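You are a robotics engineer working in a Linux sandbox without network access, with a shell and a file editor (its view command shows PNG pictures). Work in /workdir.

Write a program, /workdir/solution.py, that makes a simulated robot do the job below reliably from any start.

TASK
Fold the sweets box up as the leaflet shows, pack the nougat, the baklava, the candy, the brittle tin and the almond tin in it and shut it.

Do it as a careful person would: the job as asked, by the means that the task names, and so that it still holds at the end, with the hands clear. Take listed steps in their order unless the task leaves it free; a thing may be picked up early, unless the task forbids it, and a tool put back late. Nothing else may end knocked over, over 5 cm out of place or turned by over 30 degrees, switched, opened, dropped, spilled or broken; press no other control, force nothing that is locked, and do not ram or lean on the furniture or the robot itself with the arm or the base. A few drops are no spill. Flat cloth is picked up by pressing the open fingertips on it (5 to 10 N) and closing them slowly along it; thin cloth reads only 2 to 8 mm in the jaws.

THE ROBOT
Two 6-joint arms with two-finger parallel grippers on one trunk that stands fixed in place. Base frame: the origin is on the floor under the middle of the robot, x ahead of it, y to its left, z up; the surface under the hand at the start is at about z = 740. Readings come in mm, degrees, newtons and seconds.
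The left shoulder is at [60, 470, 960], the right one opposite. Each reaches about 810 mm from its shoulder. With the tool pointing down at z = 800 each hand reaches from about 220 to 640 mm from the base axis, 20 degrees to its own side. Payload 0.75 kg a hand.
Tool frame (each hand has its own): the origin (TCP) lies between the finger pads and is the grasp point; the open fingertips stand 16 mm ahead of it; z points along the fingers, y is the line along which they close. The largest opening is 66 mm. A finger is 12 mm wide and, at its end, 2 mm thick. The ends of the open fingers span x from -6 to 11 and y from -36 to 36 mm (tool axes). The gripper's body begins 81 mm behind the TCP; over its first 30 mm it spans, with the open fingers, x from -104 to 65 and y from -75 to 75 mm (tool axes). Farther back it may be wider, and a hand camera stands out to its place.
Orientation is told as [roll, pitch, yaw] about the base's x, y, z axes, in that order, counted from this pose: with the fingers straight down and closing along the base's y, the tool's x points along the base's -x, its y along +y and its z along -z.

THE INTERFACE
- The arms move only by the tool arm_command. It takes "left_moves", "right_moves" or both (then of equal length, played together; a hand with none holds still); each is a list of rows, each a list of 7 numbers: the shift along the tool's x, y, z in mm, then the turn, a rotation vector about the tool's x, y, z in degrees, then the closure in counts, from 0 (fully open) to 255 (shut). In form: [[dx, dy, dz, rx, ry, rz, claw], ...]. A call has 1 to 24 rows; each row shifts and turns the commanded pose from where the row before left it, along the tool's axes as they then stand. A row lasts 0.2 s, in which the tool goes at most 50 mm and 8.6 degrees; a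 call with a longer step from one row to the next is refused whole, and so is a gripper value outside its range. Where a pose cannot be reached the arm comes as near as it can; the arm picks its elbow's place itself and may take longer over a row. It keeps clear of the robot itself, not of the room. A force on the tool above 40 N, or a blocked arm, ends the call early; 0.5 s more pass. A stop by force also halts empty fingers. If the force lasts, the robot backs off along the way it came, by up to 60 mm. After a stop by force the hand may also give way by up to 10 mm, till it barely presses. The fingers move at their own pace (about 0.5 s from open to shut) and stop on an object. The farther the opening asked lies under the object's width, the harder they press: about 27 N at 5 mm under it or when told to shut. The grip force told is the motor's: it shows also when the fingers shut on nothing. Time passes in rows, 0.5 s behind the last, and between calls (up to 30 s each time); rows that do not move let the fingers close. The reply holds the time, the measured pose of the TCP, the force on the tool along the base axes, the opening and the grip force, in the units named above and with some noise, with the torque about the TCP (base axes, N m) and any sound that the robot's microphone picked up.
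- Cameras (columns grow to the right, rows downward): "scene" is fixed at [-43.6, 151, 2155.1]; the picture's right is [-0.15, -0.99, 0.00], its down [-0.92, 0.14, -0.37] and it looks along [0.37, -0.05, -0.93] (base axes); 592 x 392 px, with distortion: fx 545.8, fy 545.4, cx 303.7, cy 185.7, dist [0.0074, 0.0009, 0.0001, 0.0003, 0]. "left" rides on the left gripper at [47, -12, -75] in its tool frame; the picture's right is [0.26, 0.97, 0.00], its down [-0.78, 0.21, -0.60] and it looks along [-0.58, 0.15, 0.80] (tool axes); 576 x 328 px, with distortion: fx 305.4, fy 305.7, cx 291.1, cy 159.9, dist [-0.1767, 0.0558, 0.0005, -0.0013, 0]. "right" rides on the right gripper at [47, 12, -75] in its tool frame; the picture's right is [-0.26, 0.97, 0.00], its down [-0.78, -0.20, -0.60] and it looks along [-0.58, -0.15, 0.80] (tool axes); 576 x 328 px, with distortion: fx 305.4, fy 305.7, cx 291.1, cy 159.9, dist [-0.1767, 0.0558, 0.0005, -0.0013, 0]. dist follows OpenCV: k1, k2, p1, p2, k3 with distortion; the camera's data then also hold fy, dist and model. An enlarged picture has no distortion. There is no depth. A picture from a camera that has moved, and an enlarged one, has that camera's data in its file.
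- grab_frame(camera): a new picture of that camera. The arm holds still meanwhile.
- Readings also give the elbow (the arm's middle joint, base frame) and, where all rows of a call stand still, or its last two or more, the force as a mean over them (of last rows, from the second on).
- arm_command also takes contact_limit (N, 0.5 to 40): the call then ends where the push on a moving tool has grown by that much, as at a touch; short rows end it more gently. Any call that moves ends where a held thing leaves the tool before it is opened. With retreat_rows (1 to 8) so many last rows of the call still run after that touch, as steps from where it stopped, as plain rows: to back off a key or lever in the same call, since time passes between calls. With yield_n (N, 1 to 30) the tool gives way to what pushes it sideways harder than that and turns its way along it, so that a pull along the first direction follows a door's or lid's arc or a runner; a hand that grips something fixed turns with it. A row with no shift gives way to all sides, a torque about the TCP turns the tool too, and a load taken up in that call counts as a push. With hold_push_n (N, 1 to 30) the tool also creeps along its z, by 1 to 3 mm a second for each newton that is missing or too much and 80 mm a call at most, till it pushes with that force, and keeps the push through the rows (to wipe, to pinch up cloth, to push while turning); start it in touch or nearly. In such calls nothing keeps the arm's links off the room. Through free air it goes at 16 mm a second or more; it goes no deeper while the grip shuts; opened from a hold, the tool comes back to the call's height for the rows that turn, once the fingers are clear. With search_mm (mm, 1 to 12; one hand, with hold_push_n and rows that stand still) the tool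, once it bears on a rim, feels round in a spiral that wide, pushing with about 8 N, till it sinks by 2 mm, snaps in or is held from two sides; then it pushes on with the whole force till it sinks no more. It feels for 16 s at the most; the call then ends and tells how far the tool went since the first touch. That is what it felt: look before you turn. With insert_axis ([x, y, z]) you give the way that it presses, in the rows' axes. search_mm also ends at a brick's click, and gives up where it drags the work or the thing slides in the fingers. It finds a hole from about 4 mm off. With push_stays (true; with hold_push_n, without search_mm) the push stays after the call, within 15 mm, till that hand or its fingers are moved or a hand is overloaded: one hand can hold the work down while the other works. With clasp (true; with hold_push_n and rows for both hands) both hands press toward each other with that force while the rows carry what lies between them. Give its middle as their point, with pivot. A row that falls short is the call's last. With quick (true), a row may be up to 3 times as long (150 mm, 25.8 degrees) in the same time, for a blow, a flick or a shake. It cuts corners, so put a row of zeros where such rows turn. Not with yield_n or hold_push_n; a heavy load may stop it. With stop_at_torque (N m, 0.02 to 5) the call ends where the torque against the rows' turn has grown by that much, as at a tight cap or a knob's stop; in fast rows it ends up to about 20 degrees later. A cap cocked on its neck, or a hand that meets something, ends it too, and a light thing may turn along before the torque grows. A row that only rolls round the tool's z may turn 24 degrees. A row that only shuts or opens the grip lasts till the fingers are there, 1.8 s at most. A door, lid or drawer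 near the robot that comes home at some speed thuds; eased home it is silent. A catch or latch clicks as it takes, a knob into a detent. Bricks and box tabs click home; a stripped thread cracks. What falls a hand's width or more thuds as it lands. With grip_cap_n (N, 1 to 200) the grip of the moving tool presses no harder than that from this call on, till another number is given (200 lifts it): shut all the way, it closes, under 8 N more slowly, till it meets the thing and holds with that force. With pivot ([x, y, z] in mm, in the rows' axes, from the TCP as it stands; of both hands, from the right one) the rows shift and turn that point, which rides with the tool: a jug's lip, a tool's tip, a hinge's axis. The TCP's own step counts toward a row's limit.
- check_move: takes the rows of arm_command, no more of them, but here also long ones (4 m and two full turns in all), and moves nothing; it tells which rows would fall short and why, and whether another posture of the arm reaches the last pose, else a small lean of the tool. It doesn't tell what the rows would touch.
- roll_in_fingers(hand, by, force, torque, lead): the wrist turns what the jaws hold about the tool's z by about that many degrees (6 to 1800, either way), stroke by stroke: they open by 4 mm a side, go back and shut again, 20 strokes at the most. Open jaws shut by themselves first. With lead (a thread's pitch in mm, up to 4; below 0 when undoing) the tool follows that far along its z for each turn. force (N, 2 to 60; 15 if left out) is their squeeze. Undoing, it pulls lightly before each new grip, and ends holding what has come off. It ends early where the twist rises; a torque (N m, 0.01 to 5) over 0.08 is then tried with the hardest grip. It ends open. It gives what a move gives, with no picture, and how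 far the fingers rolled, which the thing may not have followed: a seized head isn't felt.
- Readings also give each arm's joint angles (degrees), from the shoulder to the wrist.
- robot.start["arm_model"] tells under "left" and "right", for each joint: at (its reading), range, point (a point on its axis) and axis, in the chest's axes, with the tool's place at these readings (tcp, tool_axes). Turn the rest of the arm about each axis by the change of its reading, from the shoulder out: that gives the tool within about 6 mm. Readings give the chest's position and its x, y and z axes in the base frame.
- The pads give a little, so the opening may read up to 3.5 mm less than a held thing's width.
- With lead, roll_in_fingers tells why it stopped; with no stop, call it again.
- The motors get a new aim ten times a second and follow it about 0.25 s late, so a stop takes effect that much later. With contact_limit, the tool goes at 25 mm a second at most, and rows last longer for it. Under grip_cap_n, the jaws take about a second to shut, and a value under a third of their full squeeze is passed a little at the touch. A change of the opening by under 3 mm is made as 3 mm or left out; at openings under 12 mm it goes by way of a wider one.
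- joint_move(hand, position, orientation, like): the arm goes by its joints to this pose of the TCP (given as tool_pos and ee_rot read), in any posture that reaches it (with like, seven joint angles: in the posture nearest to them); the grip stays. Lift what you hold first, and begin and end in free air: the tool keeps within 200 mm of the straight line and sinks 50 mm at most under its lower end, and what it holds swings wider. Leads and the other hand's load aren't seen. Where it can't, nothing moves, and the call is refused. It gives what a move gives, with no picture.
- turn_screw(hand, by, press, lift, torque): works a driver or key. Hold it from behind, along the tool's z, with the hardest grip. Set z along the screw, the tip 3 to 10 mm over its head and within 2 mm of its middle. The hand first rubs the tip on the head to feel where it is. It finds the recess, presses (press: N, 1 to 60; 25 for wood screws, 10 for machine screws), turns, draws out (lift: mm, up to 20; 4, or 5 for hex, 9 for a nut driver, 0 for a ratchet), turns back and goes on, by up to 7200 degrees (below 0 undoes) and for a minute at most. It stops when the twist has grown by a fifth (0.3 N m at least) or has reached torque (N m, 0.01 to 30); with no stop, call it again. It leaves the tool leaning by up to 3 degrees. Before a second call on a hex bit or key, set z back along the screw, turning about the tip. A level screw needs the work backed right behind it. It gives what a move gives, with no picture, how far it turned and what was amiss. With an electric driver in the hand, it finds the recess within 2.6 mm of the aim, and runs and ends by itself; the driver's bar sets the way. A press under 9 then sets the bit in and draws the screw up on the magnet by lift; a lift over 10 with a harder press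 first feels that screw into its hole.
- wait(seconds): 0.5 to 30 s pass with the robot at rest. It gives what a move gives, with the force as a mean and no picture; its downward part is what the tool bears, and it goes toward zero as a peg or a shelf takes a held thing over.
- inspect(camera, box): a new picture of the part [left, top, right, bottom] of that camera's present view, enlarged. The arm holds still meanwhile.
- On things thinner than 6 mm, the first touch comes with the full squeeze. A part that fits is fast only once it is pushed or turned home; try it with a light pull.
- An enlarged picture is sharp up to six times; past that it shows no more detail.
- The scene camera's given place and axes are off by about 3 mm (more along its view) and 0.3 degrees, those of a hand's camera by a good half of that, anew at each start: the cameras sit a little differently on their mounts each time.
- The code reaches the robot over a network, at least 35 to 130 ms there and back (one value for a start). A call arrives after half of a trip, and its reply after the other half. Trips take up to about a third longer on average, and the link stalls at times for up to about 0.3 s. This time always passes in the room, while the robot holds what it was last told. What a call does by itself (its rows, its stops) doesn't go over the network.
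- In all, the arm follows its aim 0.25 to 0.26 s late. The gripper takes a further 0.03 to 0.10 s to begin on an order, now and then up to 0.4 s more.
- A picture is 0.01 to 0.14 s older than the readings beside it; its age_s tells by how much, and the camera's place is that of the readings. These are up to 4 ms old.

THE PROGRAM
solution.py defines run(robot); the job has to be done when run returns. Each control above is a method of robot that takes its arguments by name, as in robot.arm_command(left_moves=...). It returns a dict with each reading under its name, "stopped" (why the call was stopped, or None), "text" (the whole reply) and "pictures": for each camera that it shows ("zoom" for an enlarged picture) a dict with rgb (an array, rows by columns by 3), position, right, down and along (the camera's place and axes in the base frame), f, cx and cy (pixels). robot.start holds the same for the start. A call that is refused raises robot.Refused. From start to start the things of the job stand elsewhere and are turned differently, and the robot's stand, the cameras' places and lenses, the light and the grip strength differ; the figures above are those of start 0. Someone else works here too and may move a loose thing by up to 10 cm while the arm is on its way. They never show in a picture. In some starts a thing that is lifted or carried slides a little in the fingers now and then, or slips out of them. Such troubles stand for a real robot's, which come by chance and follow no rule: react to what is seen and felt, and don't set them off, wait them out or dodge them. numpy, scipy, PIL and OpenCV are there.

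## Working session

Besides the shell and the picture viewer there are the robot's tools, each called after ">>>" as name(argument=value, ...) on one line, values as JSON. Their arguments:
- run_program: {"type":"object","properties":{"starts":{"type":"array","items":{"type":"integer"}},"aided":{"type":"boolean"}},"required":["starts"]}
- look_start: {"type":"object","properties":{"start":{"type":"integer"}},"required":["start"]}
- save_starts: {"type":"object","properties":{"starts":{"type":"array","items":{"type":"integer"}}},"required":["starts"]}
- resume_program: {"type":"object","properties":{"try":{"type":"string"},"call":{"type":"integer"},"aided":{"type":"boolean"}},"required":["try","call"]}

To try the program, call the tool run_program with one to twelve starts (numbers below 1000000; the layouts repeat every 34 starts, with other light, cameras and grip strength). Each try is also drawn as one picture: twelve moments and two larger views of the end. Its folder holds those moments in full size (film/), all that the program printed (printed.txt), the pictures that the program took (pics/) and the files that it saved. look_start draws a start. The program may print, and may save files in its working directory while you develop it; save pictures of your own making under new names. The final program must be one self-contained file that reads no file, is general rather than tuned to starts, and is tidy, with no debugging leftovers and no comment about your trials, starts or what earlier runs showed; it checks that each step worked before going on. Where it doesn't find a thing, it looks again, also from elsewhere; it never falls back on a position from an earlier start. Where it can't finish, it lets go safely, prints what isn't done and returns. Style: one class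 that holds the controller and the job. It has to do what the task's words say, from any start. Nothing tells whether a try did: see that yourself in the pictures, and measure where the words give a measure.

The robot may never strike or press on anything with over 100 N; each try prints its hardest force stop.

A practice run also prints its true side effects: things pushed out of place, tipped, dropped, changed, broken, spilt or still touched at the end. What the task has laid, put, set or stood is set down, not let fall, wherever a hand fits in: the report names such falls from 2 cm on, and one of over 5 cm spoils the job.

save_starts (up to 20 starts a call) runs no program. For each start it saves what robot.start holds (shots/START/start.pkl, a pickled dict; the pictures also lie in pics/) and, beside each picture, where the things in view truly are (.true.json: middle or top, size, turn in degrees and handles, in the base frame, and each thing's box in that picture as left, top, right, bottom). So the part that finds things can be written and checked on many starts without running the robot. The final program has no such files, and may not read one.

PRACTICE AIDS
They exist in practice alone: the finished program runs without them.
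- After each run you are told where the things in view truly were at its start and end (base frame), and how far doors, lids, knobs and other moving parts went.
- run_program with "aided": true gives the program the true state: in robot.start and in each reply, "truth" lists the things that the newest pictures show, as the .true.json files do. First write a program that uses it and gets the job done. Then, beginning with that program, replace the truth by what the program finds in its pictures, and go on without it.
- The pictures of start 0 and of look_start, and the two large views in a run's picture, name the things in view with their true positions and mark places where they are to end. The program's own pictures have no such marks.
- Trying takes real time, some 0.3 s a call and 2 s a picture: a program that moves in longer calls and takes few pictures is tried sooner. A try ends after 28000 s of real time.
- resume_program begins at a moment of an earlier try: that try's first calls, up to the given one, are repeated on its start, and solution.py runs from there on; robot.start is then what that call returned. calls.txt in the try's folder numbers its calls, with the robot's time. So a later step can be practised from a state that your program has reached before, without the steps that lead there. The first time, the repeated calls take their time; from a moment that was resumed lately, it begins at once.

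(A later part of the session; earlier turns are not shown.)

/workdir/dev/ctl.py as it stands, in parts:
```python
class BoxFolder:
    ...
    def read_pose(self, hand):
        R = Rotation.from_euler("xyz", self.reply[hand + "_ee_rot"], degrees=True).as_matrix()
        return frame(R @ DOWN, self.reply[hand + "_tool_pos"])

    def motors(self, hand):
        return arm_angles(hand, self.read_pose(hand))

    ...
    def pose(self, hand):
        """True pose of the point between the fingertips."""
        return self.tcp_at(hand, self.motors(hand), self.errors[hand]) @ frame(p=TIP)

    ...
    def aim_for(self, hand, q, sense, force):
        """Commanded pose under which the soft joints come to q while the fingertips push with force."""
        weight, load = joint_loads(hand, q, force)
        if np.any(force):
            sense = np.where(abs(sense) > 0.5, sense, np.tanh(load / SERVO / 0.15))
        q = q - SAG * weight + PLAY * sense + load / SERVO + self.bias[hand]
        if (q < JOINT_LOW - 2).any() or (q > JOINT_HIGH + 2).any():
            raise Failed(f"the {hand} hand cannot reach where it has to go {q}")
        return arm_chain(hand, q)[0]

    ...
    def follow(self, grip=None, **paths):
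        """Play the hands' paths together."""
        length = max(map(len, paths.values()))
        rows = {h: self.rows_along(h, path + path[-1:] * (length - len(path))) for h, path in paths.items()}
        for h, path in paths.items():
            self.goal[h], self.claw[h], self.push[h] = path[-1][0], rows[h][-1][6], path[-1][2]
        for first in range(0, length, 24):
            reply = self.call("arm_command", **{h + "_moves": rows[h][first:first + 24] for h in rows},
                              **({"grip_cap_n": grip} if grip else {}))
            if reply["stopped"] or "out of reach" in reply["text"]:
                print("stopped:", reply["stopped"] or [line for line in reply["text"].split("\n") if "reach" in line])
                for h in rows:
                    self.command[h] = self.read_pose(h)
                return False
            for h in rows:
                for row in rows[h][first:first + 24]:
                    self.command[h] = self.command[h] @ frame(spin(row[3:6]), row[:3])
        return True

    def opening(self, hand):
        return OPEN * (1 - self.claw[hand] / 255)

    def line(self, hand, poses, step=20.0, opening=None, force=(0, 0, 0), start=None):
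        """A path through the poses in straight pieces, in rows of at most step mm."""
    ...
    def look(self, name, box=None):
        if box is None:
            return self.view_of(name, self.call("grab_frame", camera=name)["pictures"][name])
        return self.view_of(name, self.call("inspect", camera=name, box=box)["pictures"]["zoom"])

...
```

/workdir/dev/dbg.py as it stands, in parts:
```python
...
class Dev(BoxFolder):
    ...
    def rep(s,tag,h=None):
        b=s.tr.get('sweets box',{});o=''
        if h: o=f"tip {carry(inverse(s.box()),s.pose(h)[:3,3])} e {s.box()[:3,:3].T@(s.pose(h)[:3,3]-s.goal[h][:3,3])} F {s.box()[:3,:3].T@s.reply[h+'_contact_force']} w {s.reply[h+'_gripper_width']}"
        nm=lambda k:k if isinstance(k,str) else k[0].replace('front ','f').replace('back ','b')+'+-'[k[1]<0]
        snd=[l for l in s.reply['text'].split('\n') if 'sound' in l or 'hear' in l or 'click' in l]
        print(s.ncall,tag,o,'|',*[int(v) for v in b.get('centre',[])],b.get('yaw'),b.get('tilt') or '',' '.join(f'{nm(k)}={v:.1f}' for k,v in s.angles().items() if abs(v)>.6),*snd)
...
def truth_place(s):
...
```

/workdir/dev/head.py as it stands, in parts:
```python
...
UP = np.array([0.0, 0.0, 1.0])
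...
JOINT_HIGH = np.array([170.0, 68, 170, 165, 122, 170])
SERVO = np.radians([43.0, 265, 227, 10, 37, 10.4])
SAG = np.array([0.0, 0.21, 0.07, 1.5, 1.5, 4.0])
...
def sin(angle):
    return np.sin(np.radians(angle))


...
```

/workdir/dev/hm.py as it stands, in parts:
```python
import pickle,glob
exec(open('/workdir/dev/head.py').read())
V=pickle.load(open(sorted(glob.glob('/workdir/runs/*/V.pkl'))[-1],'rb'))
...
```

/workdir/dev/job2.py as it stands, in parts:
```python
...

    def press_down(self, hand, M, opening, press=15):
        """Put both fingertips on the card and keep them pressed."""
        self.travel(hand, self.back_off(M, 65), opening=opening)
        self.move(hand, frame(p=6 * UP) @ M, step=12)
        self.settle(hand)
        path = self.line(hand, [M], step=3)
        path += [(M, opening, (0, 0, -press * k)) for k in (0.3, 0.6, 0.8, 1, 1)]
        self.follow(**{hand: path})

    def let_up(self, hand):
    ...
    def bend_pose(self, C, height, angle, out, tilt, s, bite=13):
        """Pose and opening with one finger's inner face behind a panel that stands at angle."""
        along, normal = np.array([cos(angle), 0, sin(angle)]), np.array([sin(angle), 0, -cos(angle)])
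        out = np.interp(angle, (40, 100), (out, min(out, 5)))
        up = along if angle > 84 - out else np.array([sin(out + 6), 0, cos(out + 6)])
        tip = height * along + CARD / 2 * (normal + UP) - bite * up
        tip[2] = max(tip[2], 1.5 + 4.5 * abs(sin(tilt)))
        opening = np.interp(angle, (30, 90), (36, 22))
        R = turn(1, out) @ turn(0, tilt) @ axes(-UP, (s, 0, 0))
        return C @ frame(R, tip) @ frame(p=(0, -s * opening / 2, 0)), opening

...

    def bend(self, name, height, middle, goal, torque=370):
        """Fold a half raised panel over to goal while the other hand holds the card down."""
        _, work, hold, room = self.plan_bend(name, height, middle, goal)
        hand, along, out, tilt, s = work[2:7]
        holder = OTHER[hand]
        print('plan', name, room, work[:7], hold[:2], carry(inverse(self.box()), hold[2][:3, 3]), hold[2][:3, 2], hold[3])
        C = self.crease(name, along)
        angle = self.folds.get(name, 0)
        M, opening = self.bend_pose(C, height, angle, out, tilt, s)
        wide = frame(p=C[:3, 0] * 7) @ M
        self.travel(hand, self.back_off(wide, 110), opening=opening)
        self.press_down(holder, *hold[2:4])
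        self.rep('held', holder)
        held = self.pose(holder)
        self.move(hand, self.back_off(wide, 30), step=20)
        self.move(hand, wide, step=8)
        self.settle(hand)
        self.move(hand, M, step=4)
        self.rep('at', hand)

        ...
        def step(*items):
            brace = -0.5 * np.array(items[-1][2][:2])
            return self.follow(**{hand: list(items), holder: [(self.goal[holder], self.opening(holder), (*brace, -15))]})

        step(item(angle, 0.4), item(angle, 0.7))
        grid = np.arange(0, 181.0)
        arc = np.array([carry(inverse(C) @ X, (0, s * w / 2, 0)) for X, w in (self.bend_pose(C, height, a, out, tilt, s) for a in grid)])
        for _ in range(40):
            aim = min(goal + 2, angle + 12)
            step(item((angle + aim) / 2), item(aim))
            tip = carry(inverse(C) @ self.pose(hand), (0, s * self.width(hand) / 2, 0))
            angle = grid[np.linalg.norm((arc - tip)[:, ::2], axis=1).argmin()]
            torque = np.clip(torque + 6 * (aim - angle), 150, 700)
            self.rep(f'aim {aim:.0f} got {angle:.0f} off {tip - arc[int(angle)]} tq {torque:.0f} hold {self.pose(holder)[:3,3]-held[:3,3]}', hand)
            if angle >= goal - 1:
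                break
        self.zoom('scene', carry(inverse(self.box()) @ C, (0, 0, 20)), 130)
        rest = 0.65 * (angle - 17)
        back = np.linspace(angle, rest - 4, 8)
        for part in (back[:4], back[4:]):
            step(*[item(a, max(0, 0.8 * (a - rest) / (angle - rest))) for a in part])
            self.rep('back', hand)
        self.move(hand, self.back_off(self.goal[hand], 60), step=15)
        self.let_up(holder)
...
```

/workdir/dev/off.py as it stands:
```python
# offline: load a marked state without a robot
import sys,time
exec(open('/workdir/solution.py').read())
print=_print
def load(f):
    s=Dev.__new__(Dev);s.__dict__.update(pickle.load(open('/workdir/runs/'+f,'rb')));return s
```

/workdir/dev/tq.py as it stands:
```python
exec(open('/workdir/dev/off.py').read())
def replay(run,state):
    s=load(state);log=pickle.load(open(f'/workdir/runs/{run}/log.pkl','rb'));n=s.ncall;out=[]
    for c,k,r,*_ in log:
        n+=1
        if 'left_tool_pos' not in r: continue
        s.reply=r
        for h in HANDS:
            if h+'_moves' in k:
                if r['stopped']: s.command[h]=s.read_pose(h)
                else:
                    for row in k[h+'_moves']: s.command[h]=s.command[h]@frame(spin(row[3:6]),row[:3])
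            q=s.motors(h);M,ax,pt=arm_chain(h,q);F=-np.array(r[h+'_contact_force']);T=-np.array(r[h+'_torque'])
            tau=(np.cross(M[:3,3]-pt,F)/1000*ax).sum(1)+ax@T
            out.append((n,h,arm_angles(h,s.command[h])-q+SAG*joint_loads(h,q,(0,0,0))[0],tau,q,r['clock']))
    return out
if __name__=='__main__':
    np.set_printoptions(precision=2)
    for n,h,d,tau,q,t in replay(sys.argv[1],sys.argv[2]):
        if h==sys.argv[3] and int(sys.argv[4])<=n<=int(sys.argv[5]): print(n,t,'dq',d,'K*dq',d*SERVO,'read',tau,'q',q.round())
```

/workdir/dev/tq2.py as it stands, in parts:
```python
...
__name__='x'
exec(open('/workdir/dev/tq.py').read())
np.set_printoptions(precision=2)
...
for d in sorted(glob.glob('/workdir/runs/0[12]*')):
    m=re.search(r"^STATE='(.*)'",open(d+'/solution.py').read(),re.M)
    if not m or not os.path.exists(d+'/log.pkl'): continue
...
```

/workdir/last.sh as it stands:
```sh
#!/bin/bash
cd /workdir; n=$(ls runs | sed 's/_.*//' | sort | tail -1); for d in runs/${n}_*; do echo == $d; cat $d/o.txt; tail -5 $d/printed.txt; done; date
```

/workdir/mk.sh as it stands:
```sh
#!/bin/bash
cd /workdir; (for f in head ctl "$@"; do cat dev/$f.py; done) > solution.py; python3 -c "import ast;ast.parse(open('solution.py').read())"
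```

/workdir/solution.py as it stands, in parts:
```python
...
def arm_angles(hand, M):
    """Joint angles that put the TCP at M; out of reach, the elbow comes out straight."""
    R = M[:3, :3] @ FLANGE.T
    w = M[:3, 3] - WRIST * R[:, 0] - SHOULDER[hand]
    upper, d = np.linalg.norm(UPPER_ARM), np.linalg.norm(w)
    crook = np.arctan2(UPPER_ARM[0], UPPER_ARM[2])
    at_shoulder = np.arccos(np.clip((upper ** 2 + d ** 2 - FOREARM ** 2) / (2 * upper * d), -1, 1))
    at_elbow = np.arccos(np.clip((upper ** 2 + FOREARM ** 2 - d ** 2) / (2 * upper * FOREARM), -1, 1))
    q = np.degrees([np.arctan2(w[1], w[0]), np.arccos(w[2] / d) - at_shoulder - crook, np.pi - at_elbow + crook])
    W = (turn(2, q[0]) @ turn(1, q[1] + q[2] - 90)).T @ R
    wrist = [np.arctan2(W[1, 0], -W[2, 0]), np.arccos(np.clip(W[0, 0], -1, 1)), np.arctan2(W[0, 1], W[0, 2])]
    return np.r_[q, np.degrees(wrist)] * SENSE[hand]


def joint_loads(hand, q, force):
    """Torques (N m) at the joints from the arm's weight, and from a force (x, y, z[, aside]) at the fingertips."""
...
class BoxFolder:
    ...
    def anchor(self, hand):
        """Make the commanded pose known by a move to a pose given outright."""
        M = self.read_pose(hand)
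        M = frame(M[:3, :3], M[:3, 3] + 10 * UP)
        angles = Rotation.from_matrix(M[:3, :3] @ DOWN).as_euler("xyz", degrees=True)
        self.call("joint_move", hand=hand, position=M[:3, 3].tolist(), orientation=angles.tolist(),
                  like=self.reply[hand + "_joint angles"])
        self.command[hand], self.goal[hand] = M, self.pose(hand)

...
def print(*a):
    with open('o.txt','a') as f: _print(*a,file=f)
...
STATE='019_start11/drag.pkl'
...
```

View /workdir/pics/m.png

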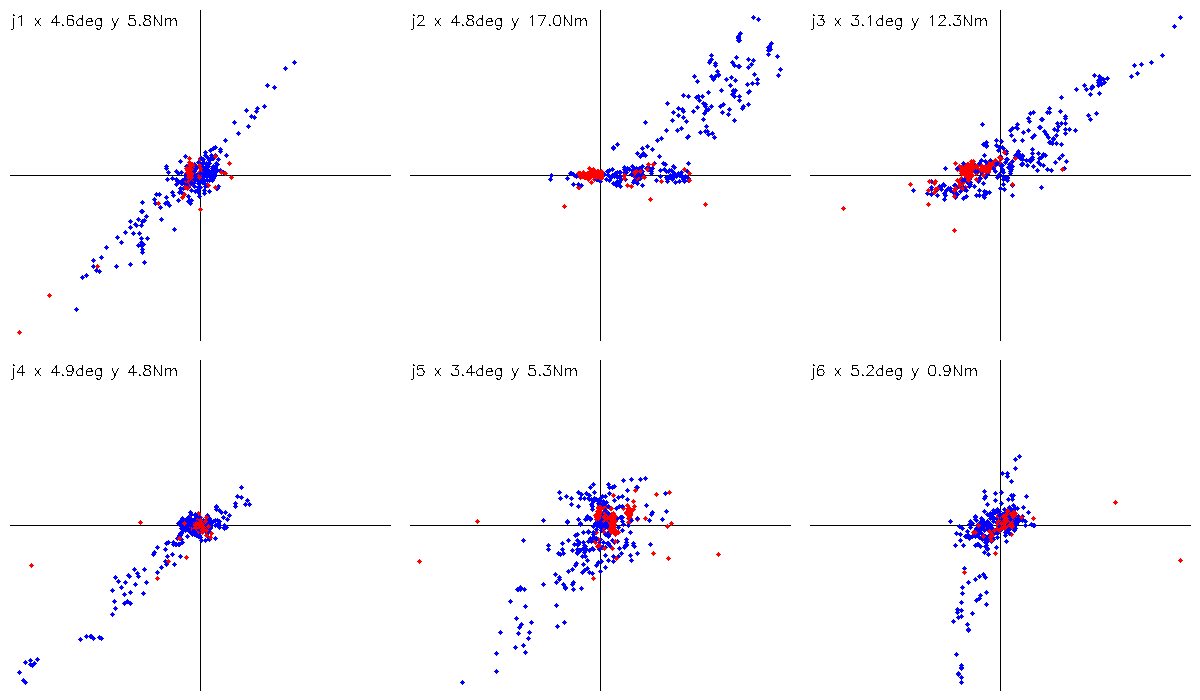

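```bash
cd /workdir && cat > dev/tq3.py <<'E'
import re,glob
__name__='x'
exec(open('/workdir/dev/tq.py').read())
np.set_printoptions(precision=2)
D=[]
for d in sorted(glob.glob('/workdir/runs/0[1-9]*')):
    m=re.search(r"^STATE='(.*)'",open(d+'/solution.py').read(),re.M)
    if not m or not os.path.exists(d+'/log.pkl') or d[-11:-8]<'013': continue
    log=[l for l in pickle.load(open(d+'/log.pkl','rb')) if 'left_tool_pos' in l[2]]
    if 'stopped' in open('/workdir/runs/'+m.group(1).split('/')[0]+'/o.txt').read(): print('dirty',d)
    o=replay(d.split('/')[-1],m.group(1));last={}
    for i,(n,h,dq,tau,q,t) in enumerate(o):
        c,k,r=log[i//2][:3]
        if r['stopped'] or 'out of reach' in r['text'] or c=='joint_move': break
        if h in last and h+'_moves' in k: D.append((dq,tau,q-last[h],np.linalg.norm(r[h+'_contact_force']),joint_loads(h,q,(0,0,0))[0]))
        last[h]=q
dq,tau,mv,F,W=map(np.array,zip(*D));print(len(D))
for j in range(6):
    for tag,m in (('moved',abs(mv[:,j])>0.4),('loaded',F>12),('loaded&moved',(F>12)&(abs(mv[:,j])>0.2)),('free&moved',(F<7)&(abs(mv[:,j])>0.4))):
        A=np.c_[dq[m,j],np.sign(mv[m,j])*(abs(mv[m,j])>0.1),np.ones(m.sum())];x=np.linalg.lstsq(A,tau[m,j],rcond=None)[0]
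        B=np.c_[tau[m,j],A[:,1:]];y=np.linalg.lstsq(B,dq[m,j],rcond=None)[0]
        print(j+1,tag,m.sum(),'K',round(np.degrees(x[0])),'play',round(-x[1]/x[0],2),'c',round(x[2],2),'sd',round((A@x-tau[m,j]).std(),2),'| inv K',round(np.degrees(1/y[0])),y[1:],round((B@y-dq[m,j]).std(),2))
E
python3 dev/tq3.py
```

```text
dirty /workdir/runs/020_start11
dirty /workdir/runs/021_start11
dirty /workdir/runs/024_start11
dirty /workdir/runs/025_start11
159
1 moved 67 K 75 play 0.15 c 0.03 sd 0.37 | inv K 83 [ 0.18 -0.07] 0.27
1 loaded 54 K 79 play 0.17 c -0.01 sd 0.41 | inv K 88 [ 0.19 -0.07] 0.28
1 loaded&moved 31 K 77 play 0.28 c -0.18 sd 0.38 | inv K 84 [0.27 0.04] 0.27
1 free&moved 36 K 12 play -0.42 c 0.05 sd 0.21 | inv K 262 [ 0.21 -0.08] 0.21
2 moved 97 K 181 play 0.46 c -1.58 sd 1.95 | inv K 249 [0.62 0.71] 0.53
2 loaded 54 K 161 play 0.59 c 0.93 sd 2.1 | inv K 347 [0.33 1.46] 0.51
2 loaded&moved 36 K 174 play 0.46 c -0.2 sd 2.05 | inv K 344 [0.09 1.76] 0.48
2 free&moved 58 K 17 play 0.4 c 0.01 sd 0.72 | inv K 347 [0.58 0.66] 0.54
3 moved 98 K 153 play 0.11 c 0.98 sd 1.07 | inv K 237 [ 0.15 -0.23] 0.32
3 loaded 54 K 172 play 0.04 c 1.62 sd 1.04 | inv K 214 [ 0.13 -0.28] 0.31
3 loaded&moved 38 K 160 play 0.05 c 1.65 sd 1.03 | inv K 226 [ 0.14 -0.26] 0.31
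3 free&moved 55 K 72 play -0.27 c 0.35 sd 0.54 | inv K 149 [ 0.06 -0.23] 0.3
4 moved 84 K 54 play 0.12 c -0.02 sd 0.3 | inv K 59 [ 0.12 -0.03] 0.31
4 loaded 54 K 53 play 0.11 c -0.13 sd 0.28 | inv K 57 [0.14 0.08] 0.3
4 loaded&moved 42 K 56 play 0.17 c -0.03 sd 0.28 | inv K 60 [ 0.2  -0.04] 0.27
4 free&moved 43 K 0 play -84.94 c 0.03 sd 0.13 | inv K 78009 [ 0.05 -0.04] 0.29
5 moved 109 K 97 play 0.25 c -0.19 sd 0.73 | inv K 148 [ 0.13 -0.01] 0.35
5 loaded 54 K 100 play 0.36 c -0.22 sd 0.55 | inv K 120 [0.25 0.05] 0.29
5 loaded&moved 42 K 95 play 0.37 c -0.38 sd 0.49 | inv K 111 [0.28 0.11] 0.27
5 free&moved 62 K 23 play 0.23 c 0.04 sd 0.61 | inv K 601 [0.1  0.01] 0.3
6 moved 87 K 10 play -0.01 c -0.0 sd 0.13 | inv K 34 [ 0.19 -0.09] 0.4
6 loaded 54 K 23 play 0.16 c 0.04 sd 0.15 | inv K 39 [ 0.14 -0.18] 0.28
6 loaded&moved 37 K 24 play 0.14 c 0.03 sd 0.15 | inv K 39 [ 0.1  -0.19] 0.29
6 free&moved 53 K 1 play -0.7 c 0.01 sd 0.03 | inv K 13 [ 0.15 -0.11] 0.43
```

```bash
cd /workdir && python3 - <<'E'
s=open('dev/head.py').read()
s=s.replace("SERVO = np.radians([43.0, 265, 227, 10, 37, 10.4])","SERVO = np.radians([80.0, 250, 210, 55, 110, 35])")
open('dev/head.py','w').write(s)
s=open('dev/ctl.py').read()
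s=s.replace("""                    self.command[h] = self.read_pose(h)
                return False""","""                    self.command[h] = self.aim_for(h, self.motors(h), np.zeros(6), (0, 0, 0))
                    self.goal[h], self.push[h] = self.pose(h), np.zeros(3)
                return False""")
s=s.replace("""        if np.any(force):
            sense = np.where(abs(sense) > 0.5, sense, np.tanh(load / SERVO / 0.15))
""","")
open('dev/ctl.py','w').write(s)
s=open('dev/job2.py').read()
s=s.replace('''    def press_down(self, hand, M, opening, press=15):''','''    def press_down(self, hand, M, opening, force):''')
s=s.replace('''        path = self.line(hand, [M], step=3)
        path += [(M, opening, (0, 0, -press * k)) for k in (0.3, 0.6, 0.8, 1, 1)]
        self.follow(**{hand: path})
''','''        self.follow(**{hand: self.line(hand, [M], step=3) + [(M, opening, (0, 0, -6))]})
        self.goal[hand] = M = self.pose(hand)
        self.follow(**{hand: [(M, opening, np.multiply(force, k)) for k in (0.6, 0.85, 1)]})
        self.rep('press', hand)
        short = -force[2] - self.reply[hand + "_contact_force"][2]
        if abs(short) > 3:
            self.follow(**{hand: [(M, opening, force - 0.8 * short * UP)]})
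''')
s=s.replace("self.press_down(holder, *hold[2:4])","self.press_down(holder, *hold[2:4], 3 * C[:3, 0] - 21 * UP)")
s=s.replace('''            brace = -0.5 * np.array(items[-1][2][:2])
            return self.follow(**{hand: list(items), holder: [(self.goal[holder], self.opening(holder), (*brace, -15))]})
''','''            return self.follow(**{hand: list(items)})
''')
s=s.replace("torque=370","torque=320").replace("torque + 6 * (aim - angle)","torque + 10 * (aim - angle)")
open('dev/job2.py','w').write(s)
E
cat > dev/e1.py <<'E'
STATE='025_start11/a.pkl'
def fix(s):
    s.look('scene');truth_place(s);s.rep(f'fix {s.place}')
def exp(s):
    fix(s)
    s.bend(('side',-1),50,0,155)
    fix(s)
E
./mk.sh job job2 dbg e1
```

```text
(no output)
```

>>> resume_program(try="025_start11", call=57, aided=true)

```text
start 11: the program ran to its end; ended at 156 s after 62 calls; force stops 0; side effects: none; picture: runs/026_start11/film.png
truly, at the start (base frame, mm): sweets box middle [406.0, 5.0, 741.0], turned 2.0 degrees; nougat middle [379.0, 410.0, 750.0], turned -50.0 degrees; sweets box inside top [406.0, 7.0, 743.0], turned 2.0 degrees; baklava middle [578.0, 377.0, 750.0], turned 137.0 degrees; candy middle [650.0, 348.0, 750.0], turned -89.0 degrees; brittle tin middle [679.0, -324.0, 750.0], turned 46.0 degrees; almond tin middle [353.0, -310.0, 750.0], turned 44.0 degrees; sweets box left front ear middle [301.0, -109.0, 741.0], turned to -0.0 degrees (shut 90.0, open 0.0); sweets box front wall middle [410.0, -104.0, 741.0], turned to -0.0 degrees (shut 90.0, open 0.0); sweets box left side middle [297.0, 1.0, 741.0], turned to 0.0 degrees (shut 90.0, open 0.0); sweets box wall top middle [411.0, -132.0, 741.0], turned to -0.0 degrees (shut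 90.0, open 0.0); sweets box inner wall middle [412.0, -160.0, 741.0], turned to -0.0 degrees (shut 90.0, open 0.0); sweets box right front ear middle [519.0, -101.0, 741.0], turned to -0.0 degrees (shut 90.0, open 0.0); sweets box left back ear middle [293.0, 110.0, 741.0], turned to 0.0 degrees (shut 90.0, open 0.0); sweets box right side middle [515.0, 9.0, 741.0], turned to 0.0 degrees (shut 90.0, open 0.0); sweets box back wall middle [402.0, 114.0, 741.0], turned to -0.0 degrees (shut 90.0, open 0.0)
truly, at the end (base frame, mm): sweets box middle [403.0, -71.0, 741.0], turned 4.0 degrees; nougat middle [379.0, 410.0, 750.0], turned -50.0 degrees; sweets box inside top [403.0, -70.0, 743.0], turned 4.0 degrees; baklava middle [578.0, 377.0, 750.0], turned 137.0 degrees; candy middle [650.0, 348.0, 750.0], turned -89.0 degrees; brittle tin middle [679.0, -324.0, 750.0], turned 46.0 degrees; almond tin middle [353.0, -310.0, 750.0], turned 44.0 degrees; sweets box left side middle [295.0, -79.0, 748.0], turned to 15.2 degrees (shut 90.0, open 0.0); sweets box right side middle [512.0, -63.0, 742.0], turned to 0.2 degrees (shut 90.0, open 0.0); sweets box left back ear middle [287.0, 29.0, 748.0], turned to 0.3 degrees (shut 90.0, open 0.0); sweets box front wall middle [411.0, -180.0, 742.0], turned to 0.6 degrees (shut 90.0, open 0.0); sweets box right front ear middle [520.0, -173.0, 742.0], turned to 0.5 degrees (shut 90.0, open 0.0); sweets box wall top middle [413.0, -209.0, 742.0], turned to 0.0 degrees (shut 90.0, open 0.0); sweets box left front ear middle [303.0, -189.0, 748.0], turned to 0.1 degrees (shut 90.0, open 0.0); sweets box inner wall middle [415.0, -237.0, 742.0], turned to -0.0 degrees (shut 90.0, open 0.0); sweets box back wall middle [395.0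, 38.0, 741.0], turned to 0.0 degrees (shut 90.0, open 0.0)
truly, parts that move: sweets box left front ear turns from 90 (shut) to 0 (open) degrees: -0 at the start, -0 to 0.2 on the way, 0.1 at the end; sweets box front wall turns from 90 (shut) to 0 (open) degrees: -0 at the start, -0 to 0.8 on the way, 0.6 at the end; sweets box left side turns from 90 (shut) to 0 (open) degrees: 0 at the start, 0 to 38.5 on the way, 15.2 at the end; sweets box wall top turns from 90 (shut) to 0 (open) degrees: -0 at the start, -0 to -0 on the way, 0 at the end; sweets box inner wall turns from 90 (shut) to 0 (open) degrees: -0 at the start, -0 to -0 on the way, -0 at the end; sweets box right front ear turns from 90 (shut) to 0 (open) degrees: -0 at the start, -0 to 0.6 on the way, 0.5 at the end; sweets box left back ear turns from 90 (shut) to 0 (open) degrees: 0 at the start, 0 to 0.4 on the way, 0.3 at the end; sweets box right side turns from 90 (shut) to 0 (open) degrees: 0 at the start, 0 to 0.2 on the way, 0.2 at the end
```

```bash
cd /workdir && ./last.sh
```

```text
== runs/026_start11
58 fix [403.8 -71.6   4.2]  | 404 -72 742 4.0  front=0.7 side-=13.7
plan ('side', -1) 15.365003990914175 (18, 3.0, 'left', 15, 20, 15, -1) (18, -8.183333333333334) [31.   0.   6.2] [-0.2  0.7 -0.7] 66.0
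66 press tip [31.3  1.   7.7] e [-0.1  0.  -0.4] F [ 6.   3.  18.4] w 65.1 | 404 -71 741 4.0  front=0.7 side-=13.7
66 held tip [31.3  1.   7.7] e [-0.1  0.  -0.4] F [ 6.   3.  18.4] w 65.1 | 404 -71 741 4.0  front=0.7 side-=13.7
72 at tip [-118.8   15.1    7.5] e [-8.5  0.1 -1.3] F [-4.6  7.3  1.8] w 36.3 | 404 -71 741 4.0  side-=13.7 front=0.7
74 aim 26 got 2 off [ 7.2 -0.4 -1.1] tq 557 hold [-0.2 -0.1  0. ] tip [-117.8   15.1    7.9] e [-10.7   0.1  -8.4] F [ -7.6  -1.3 -10.2] w 37.6 | 404 -71 741 4.0  side-=13.7 front=0.7
75 aim 14 got 2 off [ 7.1 -0.3 -1.1] tq 677 hold [-0.1 -0.3 -0.1] tip [-117.1   15.2    8.1] e [-6.8  0.2 -0.7] F [-17.    7.6  -3.6] w 38.9 | 404 -71 741 4.0  side-=13.7 front=0.7
76 aim 14 got 2 off [ 7.  -0.3 -1.2] tq 700 hold [-0.1 -0.3 -0.1] tip [-116.9   15.1    8.1] e [-6.6  0.1 -0.7] F [-18.3   5.8  -8.9] w 39.3 | 403 -71 741 4.0  side-=13.7 front=0.7
77 aim 14 got 2 off [ 7.1 -0.3 -1.2] tq 700 hold [-0.2 -0.4 -0.5] tip [-116.9   15.1    8.1] e [-6.6  0.1 -0.7] F [-17.9   4.6  -7.1] w 39.3 | 403 -71 741 4.0  side-=13.7 front=0.7
78 aim 14 got 2 off [ 7.  -0.3 -1.2] tq 700 hold [-0.3 -0.4 -0.5] tip [-116.8   15.1    8.1] e [-6.5  0.1 -0.7] F [-20.    7.5  -7.4] w 39.3 | 403 -71 741 4.0  side-=13.7 front=0.7
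79 aim 14 got 2 off [ 6.9 -0.2 -1.2] tq 700 hold [-0.3 -0.4 -0.5] tip [-116.8   15.1    8.1] e [-6.5  0.1 -0.7] F [-19.5   6.7  -7.7] w 39.3 | 403 -71 741 4.0  side-=13.7 front=0.7
80 aim 14 got 2 off [ 6.9 -0.3 -1.2] tq 700 hold [-0.3 -0.4 -0.5] tip [-116.8   15.2    8.1] e [-6.5  0.2 -0.7] F [-20.3   8.1  -8.3] w 39.3 | 403 -71 741 4.0  side-=13.7 front=0.7
81 aim 14 got 2 off [ 6.9 -0.3 -1.2] tq 700 hold [-0.3 -0.4 -0.5] tip [-116.8   15.2    8.1] e [-6.5  0.2 -0.7] F [-21.    6.5 -10.2] w 39.3 | 403 -71 741 4.0  side-=13.7 front=0.7
82 aim 14 got 2 off [ 6.9 -0.3 -1.2] tq 700 hold [-0.4 -0.4 -0.5] tip [-116.8   15.2    8.1] e [-6.5  0.2 -0.7] F [-20.2   6.8  -9.9] w 39.3 | 403 -71 741 4.0  side-=13.7 front=0.7
83 aim 14 got 2 off [ 6.9 -0.2 -1.2] tq 700 hold [-0.4 -0.4 -0.5] tip [-116.8   15.1    8.1] e [-6.5  0.1 -0.7] F [-20.1   6.1  -8.6] w 39.3 | 403 -71 741 4.0  side-=13.7 front=0.7
84 aim 14 got 2 off [ 6.9 -0.3 -1.1] tq 700 hold [-0.4 -0.4 -0.5] tip [-116.8   15.2    8.2] e [-6.5  0.2 -0.6] F [-19.3   8.4 -10.5] w 39.3 | 403 -71 741 4.0  side-=13.7 front=0.7
85 aim 14 got 2 off [ 7.  -0.3 -1.2] tq 700 hold [-0.4 -0.5 -0.5] tip [-116.8   15.1    8.1] e [-6.5  0.1 -0.7] F [-19.3   7.7  -8.3] w 39.5 | 403 -72 741 4.0  side-=13.7
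86 aim 14 got 2 off [ 6.9 -0.3 -1.2] tq 700 hold [-0.4 -0.5 -0.5] tip [-116.8   15.1    8.1] e [-6.5  0.1 -0.7] F [-19.6   8.8  -6.9] w 39.3 | 403 -72 741 4.0  side-=13.7
87 aim 14 got 2 off [ 6.9 -0.3 -1.2] tq 700 hold [-0.4 -0.5 -0.5] tip [-116.8   15.1    8.1] e [-6.5  0.1 -0.7] F [-20.8   8.9  -6.4] w 39.3 | 403 -72 741 4.0  side-=13.7
88 aim 14 got 2 off [ 6.9 -0.3 -1.2] tq 700 hold [-0.5 -0.5 -0.5] tip [-116.8   15.1    8.1] e [-6.5  0.1 -0.7] F [-19.9   6.2  -6.8] w 39.3 | 403 -72 741 4.0  side-=13.7
89 aim 14 got 2 off [ 6.9 -0.3 -1.2] tq 700 hold [-0.5 -0.5 -0.5] tip [-116.8   15.1    8.1] e [-6.5  0.1 -0.7] F [-19.3   5.4  -7. ] w 39.3 | 403 -72 741 4.0  side-=13.7
90 aim 14 got 2 off [ 6.9 -0.3 -1.2] tq 700 hold [-0.5 -0.5 -0.5] tip [-116.8   15.1    8.1] e [-6.5  0.1 -0.7] F [-19.3   8.   -7.2] w 39.3 | 403 -72 741 4.0  side-=13.7
91 aim 14 got 2 off [ 6.9 -0.3 -1.2] tq 700 hold [-0.5 -0.5 -0.5] tip [-116.8   15.1    8.1] e [-6.5  0.1 -0.7] F [-19.3   8.5  -7.2] w 39.3 | 403 -72 741 4.0  side-=13.7
92 aim 14 got 2 off [ 7.  -0.3 -1.3] tq 700 hold [-0.5 -0.5 -0.5] tip [-116.8   15.1    8.1] e [-6.5  0.1 -0.7] F [-20.7   9.   -7.3] w 39.5 | 403 -72 741 4.0  side-=13.7
93 aim 14 got 2 off [ 6.9 -0.3 -1.1] tq 700 hold [-0.6 -0.5 -0.5] tip [-116.8   15.1    8.2] e [-6.5  0.1 -0.6] F [-20.4   7.9  -7.5] w 39.3 | 403 -72 741 4.0  side-=13.7
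94 aim 14 got 2 off [ 6.9 -0.3 -1.2] tq 700 hold [-0.6 -0.6 -0.5] tip [-116.8   15.1    8.1] e [-6.5  0.1 -0.7] F [-20.2   8.1  -7.6] w 39.3 | 403 -72 741 4.0  side-=13.7
95 aim 14 got 2 off [ 7.  -0.3 -1.2] tq 700 hold [-0.6 -0.6 -0.5] tip [-116.8   15.1    8.2] e [-6.5  0.1 -0.6] F [-22.1  13.   -6.3] w 39.5 | 403 -72 741 4.0  side-=13.7
96 aim 14 got 2 off [ 7.  -0.3 -1.3] tq 700 hold [-0.6 -0.6 -0.5] tip [-116.8   15.1    8.1] e [-6.5  0.1 -0.7] F [-22.1  10.5  -6.6] w 39.5 | 403 -72 741 4.0  side-=13.7
97 aim 14 got 2 off [ 7.  -0.3 -1.1] tq 700 hold [-0.6 -0.6 -0.5] tip [-116.8   15.1    8.2] e [-6.5  0.1 -0.6] F [-21.2  11.6  -8.2] w 39.5 | 403 -72 741 4.0  side-=13.7
98 aim 14 got 2 off [ 7.  -0.3 -1.1] tq 700 hold [-0.6 -0.6 -0.5] tip [-116.8   15.1    8.2] e [-6.5  0.1 -0.6] F [-21.1   8.7  -7.8] w 39.5 | 403 -72 741 4.0  side-=13.7
99 aim 14 got 2 off [ 7.  -0.3 -1.2] tq 700 hold [-0.7 -0.6 -0.5] tip [-116.8   15.1    8.2] e [-6.5  0.1 -0.6] F [-21.7  11.9  -7.7] w 39.5 | 403 -72 741 4.0  side-=13.7
100 aim 14 got 2 off [ 7.  -0.3 -1.2] tq 700 hold [-0.7 -0.6 -0.5] tip [-116.8   15.1    8.2] e [-6.5  0.1 -0.6] F [-21.8  12.6  -8.1] w 39.5 | 403 -72 741 4.0  side-=13.7
101 aim 14 got 2 off [ 7.  -0.3 -1.2] tq 700 hold [-0.7 -0.6 -0.5] tip [-116.8   15.1    8.2] e [-6.5  0.1 -0.6] F [-21.1   9.4  -6.3] w 39.5 | 403 -72 741 4.0  side-=13.7
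102 aim 14 got 2 off [ 7.  -0.2 -1.3] tq 700 hold [-0.7 -0.6 -0.5] tip [-116.8   15.     8.1] e [-6.5  0.  -0.7] F [-21.4   9.8  -5.8] w 39.5 | 403 -72 741 4.0  side-=13.7
103 aim 14 got 2 off [ 7.  -0.2 -1.3] tq 700 hold [-0.7 -0.6 -0.5] tip [-116.8   15.     8.1] e [-6.5  0.  -0.7] F [-20.8  10.3  -6.5] w 39.5 | 403 -72 741 4.0  side-=13.7
104 aim 14 got 2 off [ 7.  -0.2 -1.3] tq 700 hold [-0.7 -0.6 -0.5] tip [-116.8   15.1    8.1] e [-6.5  0.1 -0.7] F [-21.2   9.5  -6.5] w 39.5 | 403 -72 741 4.0  side-=13.7
105 aim 14 got 2 off [ 7.  -0.2 -1.3] tq 700 hold [-0.7 -0.6 -0.5] tip [-116.8   15.1    8.1] e [-6.5  0.1 -0.7] F [-21.5   8.9  -6.9] w 39.5 | 403 -72 741 4.0  side-=13.7
106 aim 14 got 2 off [ 7.  -0.2 -1.3] tq 700 hold [-0.7 -0.7 -0.5] tip [-116.8   15.1    8.1] e [-6.5  0.1 -0.7] F [-21.    8.5  -6.6] w 39.5 | 403 -72 741 4.0  side-=13.7
107 aim 14 got 2 off [ 7.  -0.2 -1.2] tq 700 hold [-0.7 -0.8 -0.2] tip [-116.7   15.1    8.2] e [-6.5  0.1 -0.6] F [-20.7  12.4  -6.6] w 39.5 | 403 -72 741 4.0  side-=13.7
108 aim 14 got 2 off [ 7.  -0.2 -1.2] tq 700 hold [-0.7 -0.8 -0.2] tip [-116.7   15.1    8.2] e [-6.5  0.1 -0.6] F [-20.4   8.7  -6.3] w 39.5 | 403 -72 741 4.0  side-=13.7
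109 aim 14 got 2 off [ 7.  -0.2 -1.3] tq 700 hold [-0.7 -0.8 -0.2] tip [-116.8   15.1    8.1] e [-6.5  0.1 -0.7] F [-20.7   8.9  -6.4] w 39.5 | 403 -72 741 4.0  side-=13.7
110 aim 14 got 2 off [ 7.  -0.2 -1.2] tq 700 hold [-0.7 -0.8 -0.2] tip [-116.7   15.1    8.2] e [-6.5  0.1 -0.6] F [-21.2   9.1  -6.1] w 39.5 | 403 -72 741 4.0  side-=13.7
111 aim 14 got 2 off [ 7.  -0.2 -1.2] tq 700 hold [-0.7 -0.8 -0.2] tip [-116.7   15.1    8.2] e [-6.5  0.1 -0.6] F [-21.4  11.1  -7.8] w 39.5 | 403 -72 741 4.0  side-=13.7
112 aim 14 got 2 off [ 7.  -0.2 -1.2] tq 700 hold [-0.7 -0.8 -0.2] tip [-116.7   15.1    8.2] e [-6.5  0.1 -0.6] F [-21.5  12.5  -7.6] w 39.5 | 403 -72 741 4.0  side-=13.7
113 aim 14 got 2 off [ 7.  -0.3 -1.2] tq 700 hold [-0.8 -0.8 -0.2] tip [-116.8   15.1    8.2] e [-6.5  0.1 -0.6] F [-21.4  11.6  -8.1] w 39.5 | 403 -72 741 4.0  side-=13.7
115 back tip [-117.7   15.1    7.9] e [-6.6  0.1 -1. ] F [-11.3   6.7  -7.3] w 37.8 | 403 -72 741 4.0  side-=13.7
116 back tip [-118.6   15.1    8. ] e [-9.   0.1 -0.9] F [-5.9 10.   0.8] w 36.8 | 403 -72 741 4.0  side-=13.7
118 free tip [-118.5   22.9   66.6] e [ 1.2 -0.1 -0.8] F [ 0.9 -4.  -1.3] w 36.1 | 403 -71 741 4.0  side-=15.2
119 fix [402.8 -71.4   4.2]  | 403 -71 741 4.0  side-=15.2
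MARK end call 119 t 156.1
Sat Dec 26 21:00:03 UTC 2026
```

```bash
cd /workdir && python3 - <<'E'
s=open('dev/job2.py').read()
s=s.replace("tip[2] = max(tip[2], 1.5 + 4.5 * abs(sin(tilt)))","tip[2] = max(tip[2], 4 + 4.5 * abs(sin(tilt)))")
s=s.replace("""            aim = min(goal + 2, angle + 12)
""","""            aim = min(goal + 2, max(angle, self.folds[name]) + 12)
""")
s=s.replace("""            if angle >= goal - 1:
                break""","""            if angle >= goal - 1 or torque >= 700:
                break""")
open('dev/job2.py','w').write(s)
E
./mk.sh job job2 dbg e1
```

```text
(no output)
```

>>> resume_program(try="025_start11", call=57, aided=true)

```text
start 11: the program ran to its end; ended at 131 s after 37 calls; force stops 0; side effects: none; picture: runs/027_start11/film.png
truly, at the start (base frame, mm): sweets box middle [406.0, 5.0, 741.0], turned 2.0 degrees; nougat middle [379.0, 410.0, 750.0], turned -50.0 degrees; sweets box inside top [406.0, 7.0, 743.0], turned 2.0 degrees; baklava middle [578.0, 377.0, 750.0], turned 137.0 degrees; candy middle [650.0, 348.0, 750.0], turned -89.0 degrees; brittle tin middle [679.0, -324.0, 750.0], turned 46.0 degrees; almond tin middle [353.0, -310.0, 750.0], turned 44.0 degrees; sweets box left front ear middle [301.0, -109.0, 741.0], turned to -0.0 degrees (shut 90.0, open 0.0); sweets box front wall middle [410.0, -104.0, 741.0], turned to -0.0 degrees (shut 90.0, open 0.0); sweets box left side middle [297.0, 1.0, 741.0], turned to 0.0 degrees (shut 90.0, open 0.0); sweets box wall top middle [411.0, -132.0, 741.0], turned to -0.0 degrees (shut 90.0, open 0.0); sweets box inner wall middle [412.0, -160.0, 741.0], turned to -0.0 degrees (shut 90.0, open 0.0); sweets box right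 front ear middle [519.0, -101.0, 741.0], turned to -0.0 degrees (shut 90.0, open 0.0); sweets box left back ear middle [293.0, 110.0, 741.0], turned to 0.0 degrees (shut 90.0, open 0.0); sweets box right side middle [515.0, 9.0, 741.0], turned to 0.0 degrees (shut 90.0, open 0.0); sweets box back wall middle [402.0, 114.0, 741.0], turned to -0.0 degrees (shut 90.0, open 0.0)
truly, at the end (base frame, mm): sweets box middle [404.0, -71.0, 741.0], turned 4.0 degrees; nougat middle [379.0, 410.0, 750.0], turned -50.0 degrees; sweets box inside top [404.0, -70.0, 743.0], turned 4.0 degrees; baklava middle [578.0, 377.0, 750.0], turned 137.0 degrees; candy middle [650.0, 348.0, 750.0], turned -89.0 degrees; brittle tin middle [679.0, -324.0, 750.0], turned 46.0 degrees; almond tin middle [353.0, -310.0, 750.0], turned 44.0 degrees; sweets box left side middle [320.0, -78.0, 767.0], turned to 89.4 degrees (shut 90.0, open 0.0); sweets box right side middle [513.0, -63.0, 742.0], turned to 0.2 degrees (shut 90.0, open 0.0); sweets box front wall middle [412.0, -180.0, 742.0], turned to 0.2 degrees (shut 90.0, open 0.0); sweets box left back ear middle [296.0, 24.0, 766.0], turned to -36.1 degrees (shut 90.0, open 0.0); sweets box right front ear middle [521.0, -173.0, 742.0], turned to 0.5 degrees (shut 90.0, open 0.0); sweets box wall top middle [414.0, -209.0, 742.0], turned to 0.0 degrees (shut 90.0, open 0.0); sweets box left front ear middle [311.0, -183.0, 766.0], turned to -36.1 degrees (shut 90.0, open 0.0); sweets box inner wall middle [416.0, -237.0, 742.0], turned to -0.0 degrees (shut 90.0, open 0.0); sweets box back wall middle [396.0, 37.0, 742.0], turned to 0.0 degrees (shut 90.0, open 0.0)
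truly, parts that move: sweets box left front ear turns from 90 (shut) to 0 (open) degrees: -0 at the start, -73.5 to 0.1 on the way, -36.1 at the end; sweets box front wall turns from 90 (shut) to 0 (open) degrees: -0 at the start, -0 to 0.7 on the way, 0.2 at the end; sweets box left side turns from 90 (shut) to 0 (open) degrees: 0 at the start, 0 to 159.6 on the way, 89.4 at the end; sweets box wall top turns from 90 (shut) to 0 (open) degrees: -0 at the start, -0 to -0 on the way, 0 at the end; sweets box inner wall turns from 90 (shut) to 0 (open) degrees: -0 at the start, -0 to -0 on the way, -0 at the end; sweets box right front ear turns from 90 (shut) to 0 (open) degrees: -0 at the start, -0 to 0.6 on the way, 0.5 at the end; sweets box left back ear turns from 90 (shut) to 0 (open) degrees: 0 at the start, -73.5 to 0.4 on the way, -36.1 at the end; sweets box right side turns from 90 (shut) to 0 (open) degrees: 0 at the start, 0 to 0.2 on the way, 0.2 at the end
```

```bash
cd /workdir && ./last.sh
```

```text
== runs/027_start11
58 fix [403.8 -71.6   4.2]  | 404 -72 742 4.0  front=0.7 side-=13.7
plan ('side', -1) 15.365003990914175 (18, 3.0, 'left', 15, 20, 15, -1) (18, -8.183333333333334) [31.   0.   6.2] [-0.2  0.7 -0.7] 66.0
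66 press tip [31.   0.2  7.7] e [-0.   0.1 -0.3] F [ 5.   2.8 19.6] w 65.1 | 404 -71 741 4.0  front=0.7 side-=13.7
66 held tip [31.   0.2  7.7] e [-0.   0.1 -0.3] F [ 5.   2.8 19.6] w 65.1 | 404 -71 741 4.0  front=0.7 side-=13.7
72 at tip [-113.    14.7   11.7] e [-2.7 -0.3  0.3] F [-4.   5.1  1.7] w 36.3 | 404 -71 741 4.0  side-=14.1 front=0.7
74 aim 26 got 30 off [2.3 2.2 1.5] tq 277 hold [-0.  -0.2 -0.1] tip [-107.3   12.8   21.5] e [-0.2 -2.2  5.2] F [-7.1  2.5 -2.9] w 37.0 | 404 -71 741 4.0  side-=28.3 front=0.7
75 aim 42 got 45 off [0.1 3.  0.6] tq 247 hold [-0.2 -0.1 -0. ] tip [-98.9  12.1  30.5] e [ 2.1 -2.9  2.9] F [-4.6 -3.5 -4.5] w 34.6 | 404 -71 741 4.0  side-=44.4 front=0.7
76 aim 57 got 58 off [0.5 1.4 0.2] tq 237 hold [-0.2 -0.1 -0. ] tip [-92.4  13.7  35.5] e [ 0.9 -1.3  0.9] F [-5.2  0.1 -2.6] w 31.3 | 404 -71 741 4.0  side-=57.3 front=0.7
77 aim 70 got 74 off [ 0.6 -0.5  0.9] tq 197 hold [-0.2 -0.1 -0. ] tip [-83.1  15.6  40.5] e [2.3 0.6 2. ] F [-5.8  3.8 -0.3] w 26.9 | 404 -71 741 4.0  side-=73.8 front=0.7
78 aim 86 got 83 off [ 0.5 -0.8  1.1] tq 227 hold [-0.2 -0.2 -0. ] tip [-78.3  15.8  41. ] e [-1.6  0.8  1. ] F [-5.9  3.4 -2.1] w 24.6 | 404 -71 741 4.0  side-=82.6 front=0.7
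79 aim 95 got 97 off [-0.  -0.7  1. ] tq 207 hold [-0.2 -0.2 -0. ] tip [-69.9  15.8  40.7] e [1.4 0.8 1. ] F [-7.4  3.  -1. ] w 22.3 | 404 -71 741 4.0  side-=96.7 front=0.7
80 aim 109 got 111 off [-0.1 -0.9  1. ] tq 187 hold [-0.2 -0.2 -0.1] tip [-60.9  16.   38.6] e [1.5 1.  0.7] F [-6.7  4.5  2.2] w 22.3 | 404 -71 741 4.0  side-=111.8
81 aim 123 got 123 off [-0.7 -0.8  0.5] tq 187 hold [-0.2 -0.2 -0.1] tip [-53.4  15.8  34.9] e [0.7 0.8 0.6] F [-6.1  4.9  2.9] w 22.1 | 404 -71 741 4.0  side-=125.0
82 aim 135 got 133 off [-0.2 -0.9  0.3] tq 207 hold [-0.2 -0.2 -0.1] tip [-48.6  15.9  30.8] e [-0.7  0.9  1.2] F [-6.5  6.7  5.8] w 22.3 | 404 -71 741 4.0  side-=135.1 bear-=-0.9 fear-=-1.0
83 aim 145 got 137 off [-0.4 -0.5  0. ] tq 287 hold [-0.1 -0.3 -0.1] tip [-46.3  15.5  28.8] e [-2.7  0.5  3.9] F [-8.8 11.1 10.1] w 22.5 | 404 -71 741 4.0  side-=139.5 bear-=-8.2 fear-=-8.2
84 aim 149 got 140 off [-0.2 -0.6 -0.1] tq 377 hold [-0.1 -0.3 -0.1] tip [-45.2  15.6  27.3] e [-3.1  0.6  4.5] F [-8.   7.9 12.3] w 22.5 | 404 -71 741 4.0  side-=142.6 bear-=-15.7 fear-=-15.7
85 aim 152 got 143 off [-0.  -0.3  0.1] tq 467 hold [-0.1 -0.4 -0.2] tip [-44.   15.2  26.1] e [-2.9  0.2  4.9] F [-9.8  9.7 16.1] w 22.7 | 404 -71 741 4.0  side-=145.3 bear-=-22.3 fear-=-22.3
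86 aim 155 got 147 off [ 0.2 -0.4  0.1] tq 547 hold [ 0.  -0.4 -0.2] tip [-42.7  15.4  24. ] e [-2.6  0.4  4.5] F [-10.3   9.8  18.9] w 22.7 | 404 -71 741 4.0  side-=148.6 bear-=-32.0 fear-=-32.0
87 aim 157 got 153 off [ 0.2 -0.5 -0.2] tq 587 hold [ 0.  -0.4 -0.2] tip [-40.7  15.5  20.4] e [-1.1  0.5  2.1] F [-8.5  5.5 17.4] w 22.5 | 404 -71 741 4.0  side-=155.4 bear-=-56.5 fear-=-56.5
88 aim 157 got 157 off [ 0.3 -0.5 -0.2] tq 587 hold [-0.1 -0.4 -0.1] tip [-39.7  15.5  18.1] e [-0.1  0.5 -0.2] F [-6.2 -0.8 12.3] w 22.5 | 404 -71 741 4.0  side-=159.6 bear-=-73.4 fear-=-73.4
90 back tip [-41.6  22.1  29. ] e [10.4  7.1 -3.9] F [ 0.8 -6.1 -0.7] w 21.8 | 404 -71 741 4.0  side-=144.9 bear-=-36.1 fear-=-36.1
91 back tip [-78.6  14.8  39.6] e [-2.4 -0.2 -0.4] F [ 2.9 -5.1 -2.6] w 21.6 | 404 -71 741 4.0  side-=90.3 bear-=-36.1 fear-=-36.1
93 free tip [-80.6  23.9  99.6] e [-0.2  1.1  0.2] F [ 1.8 -3.8 -2.1] w 21.6 | 404 -71 741 4.0  side-=89.4 bear-=-36.1 fear-=-36.1
94 fix [404.  -71.4   4.3]  | 404 -71 741 4.0  side-=89.4 bear-=-36.1 fear-=-36.1
MARK end call 94 t 130.5
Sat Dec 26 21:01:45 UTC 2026
```

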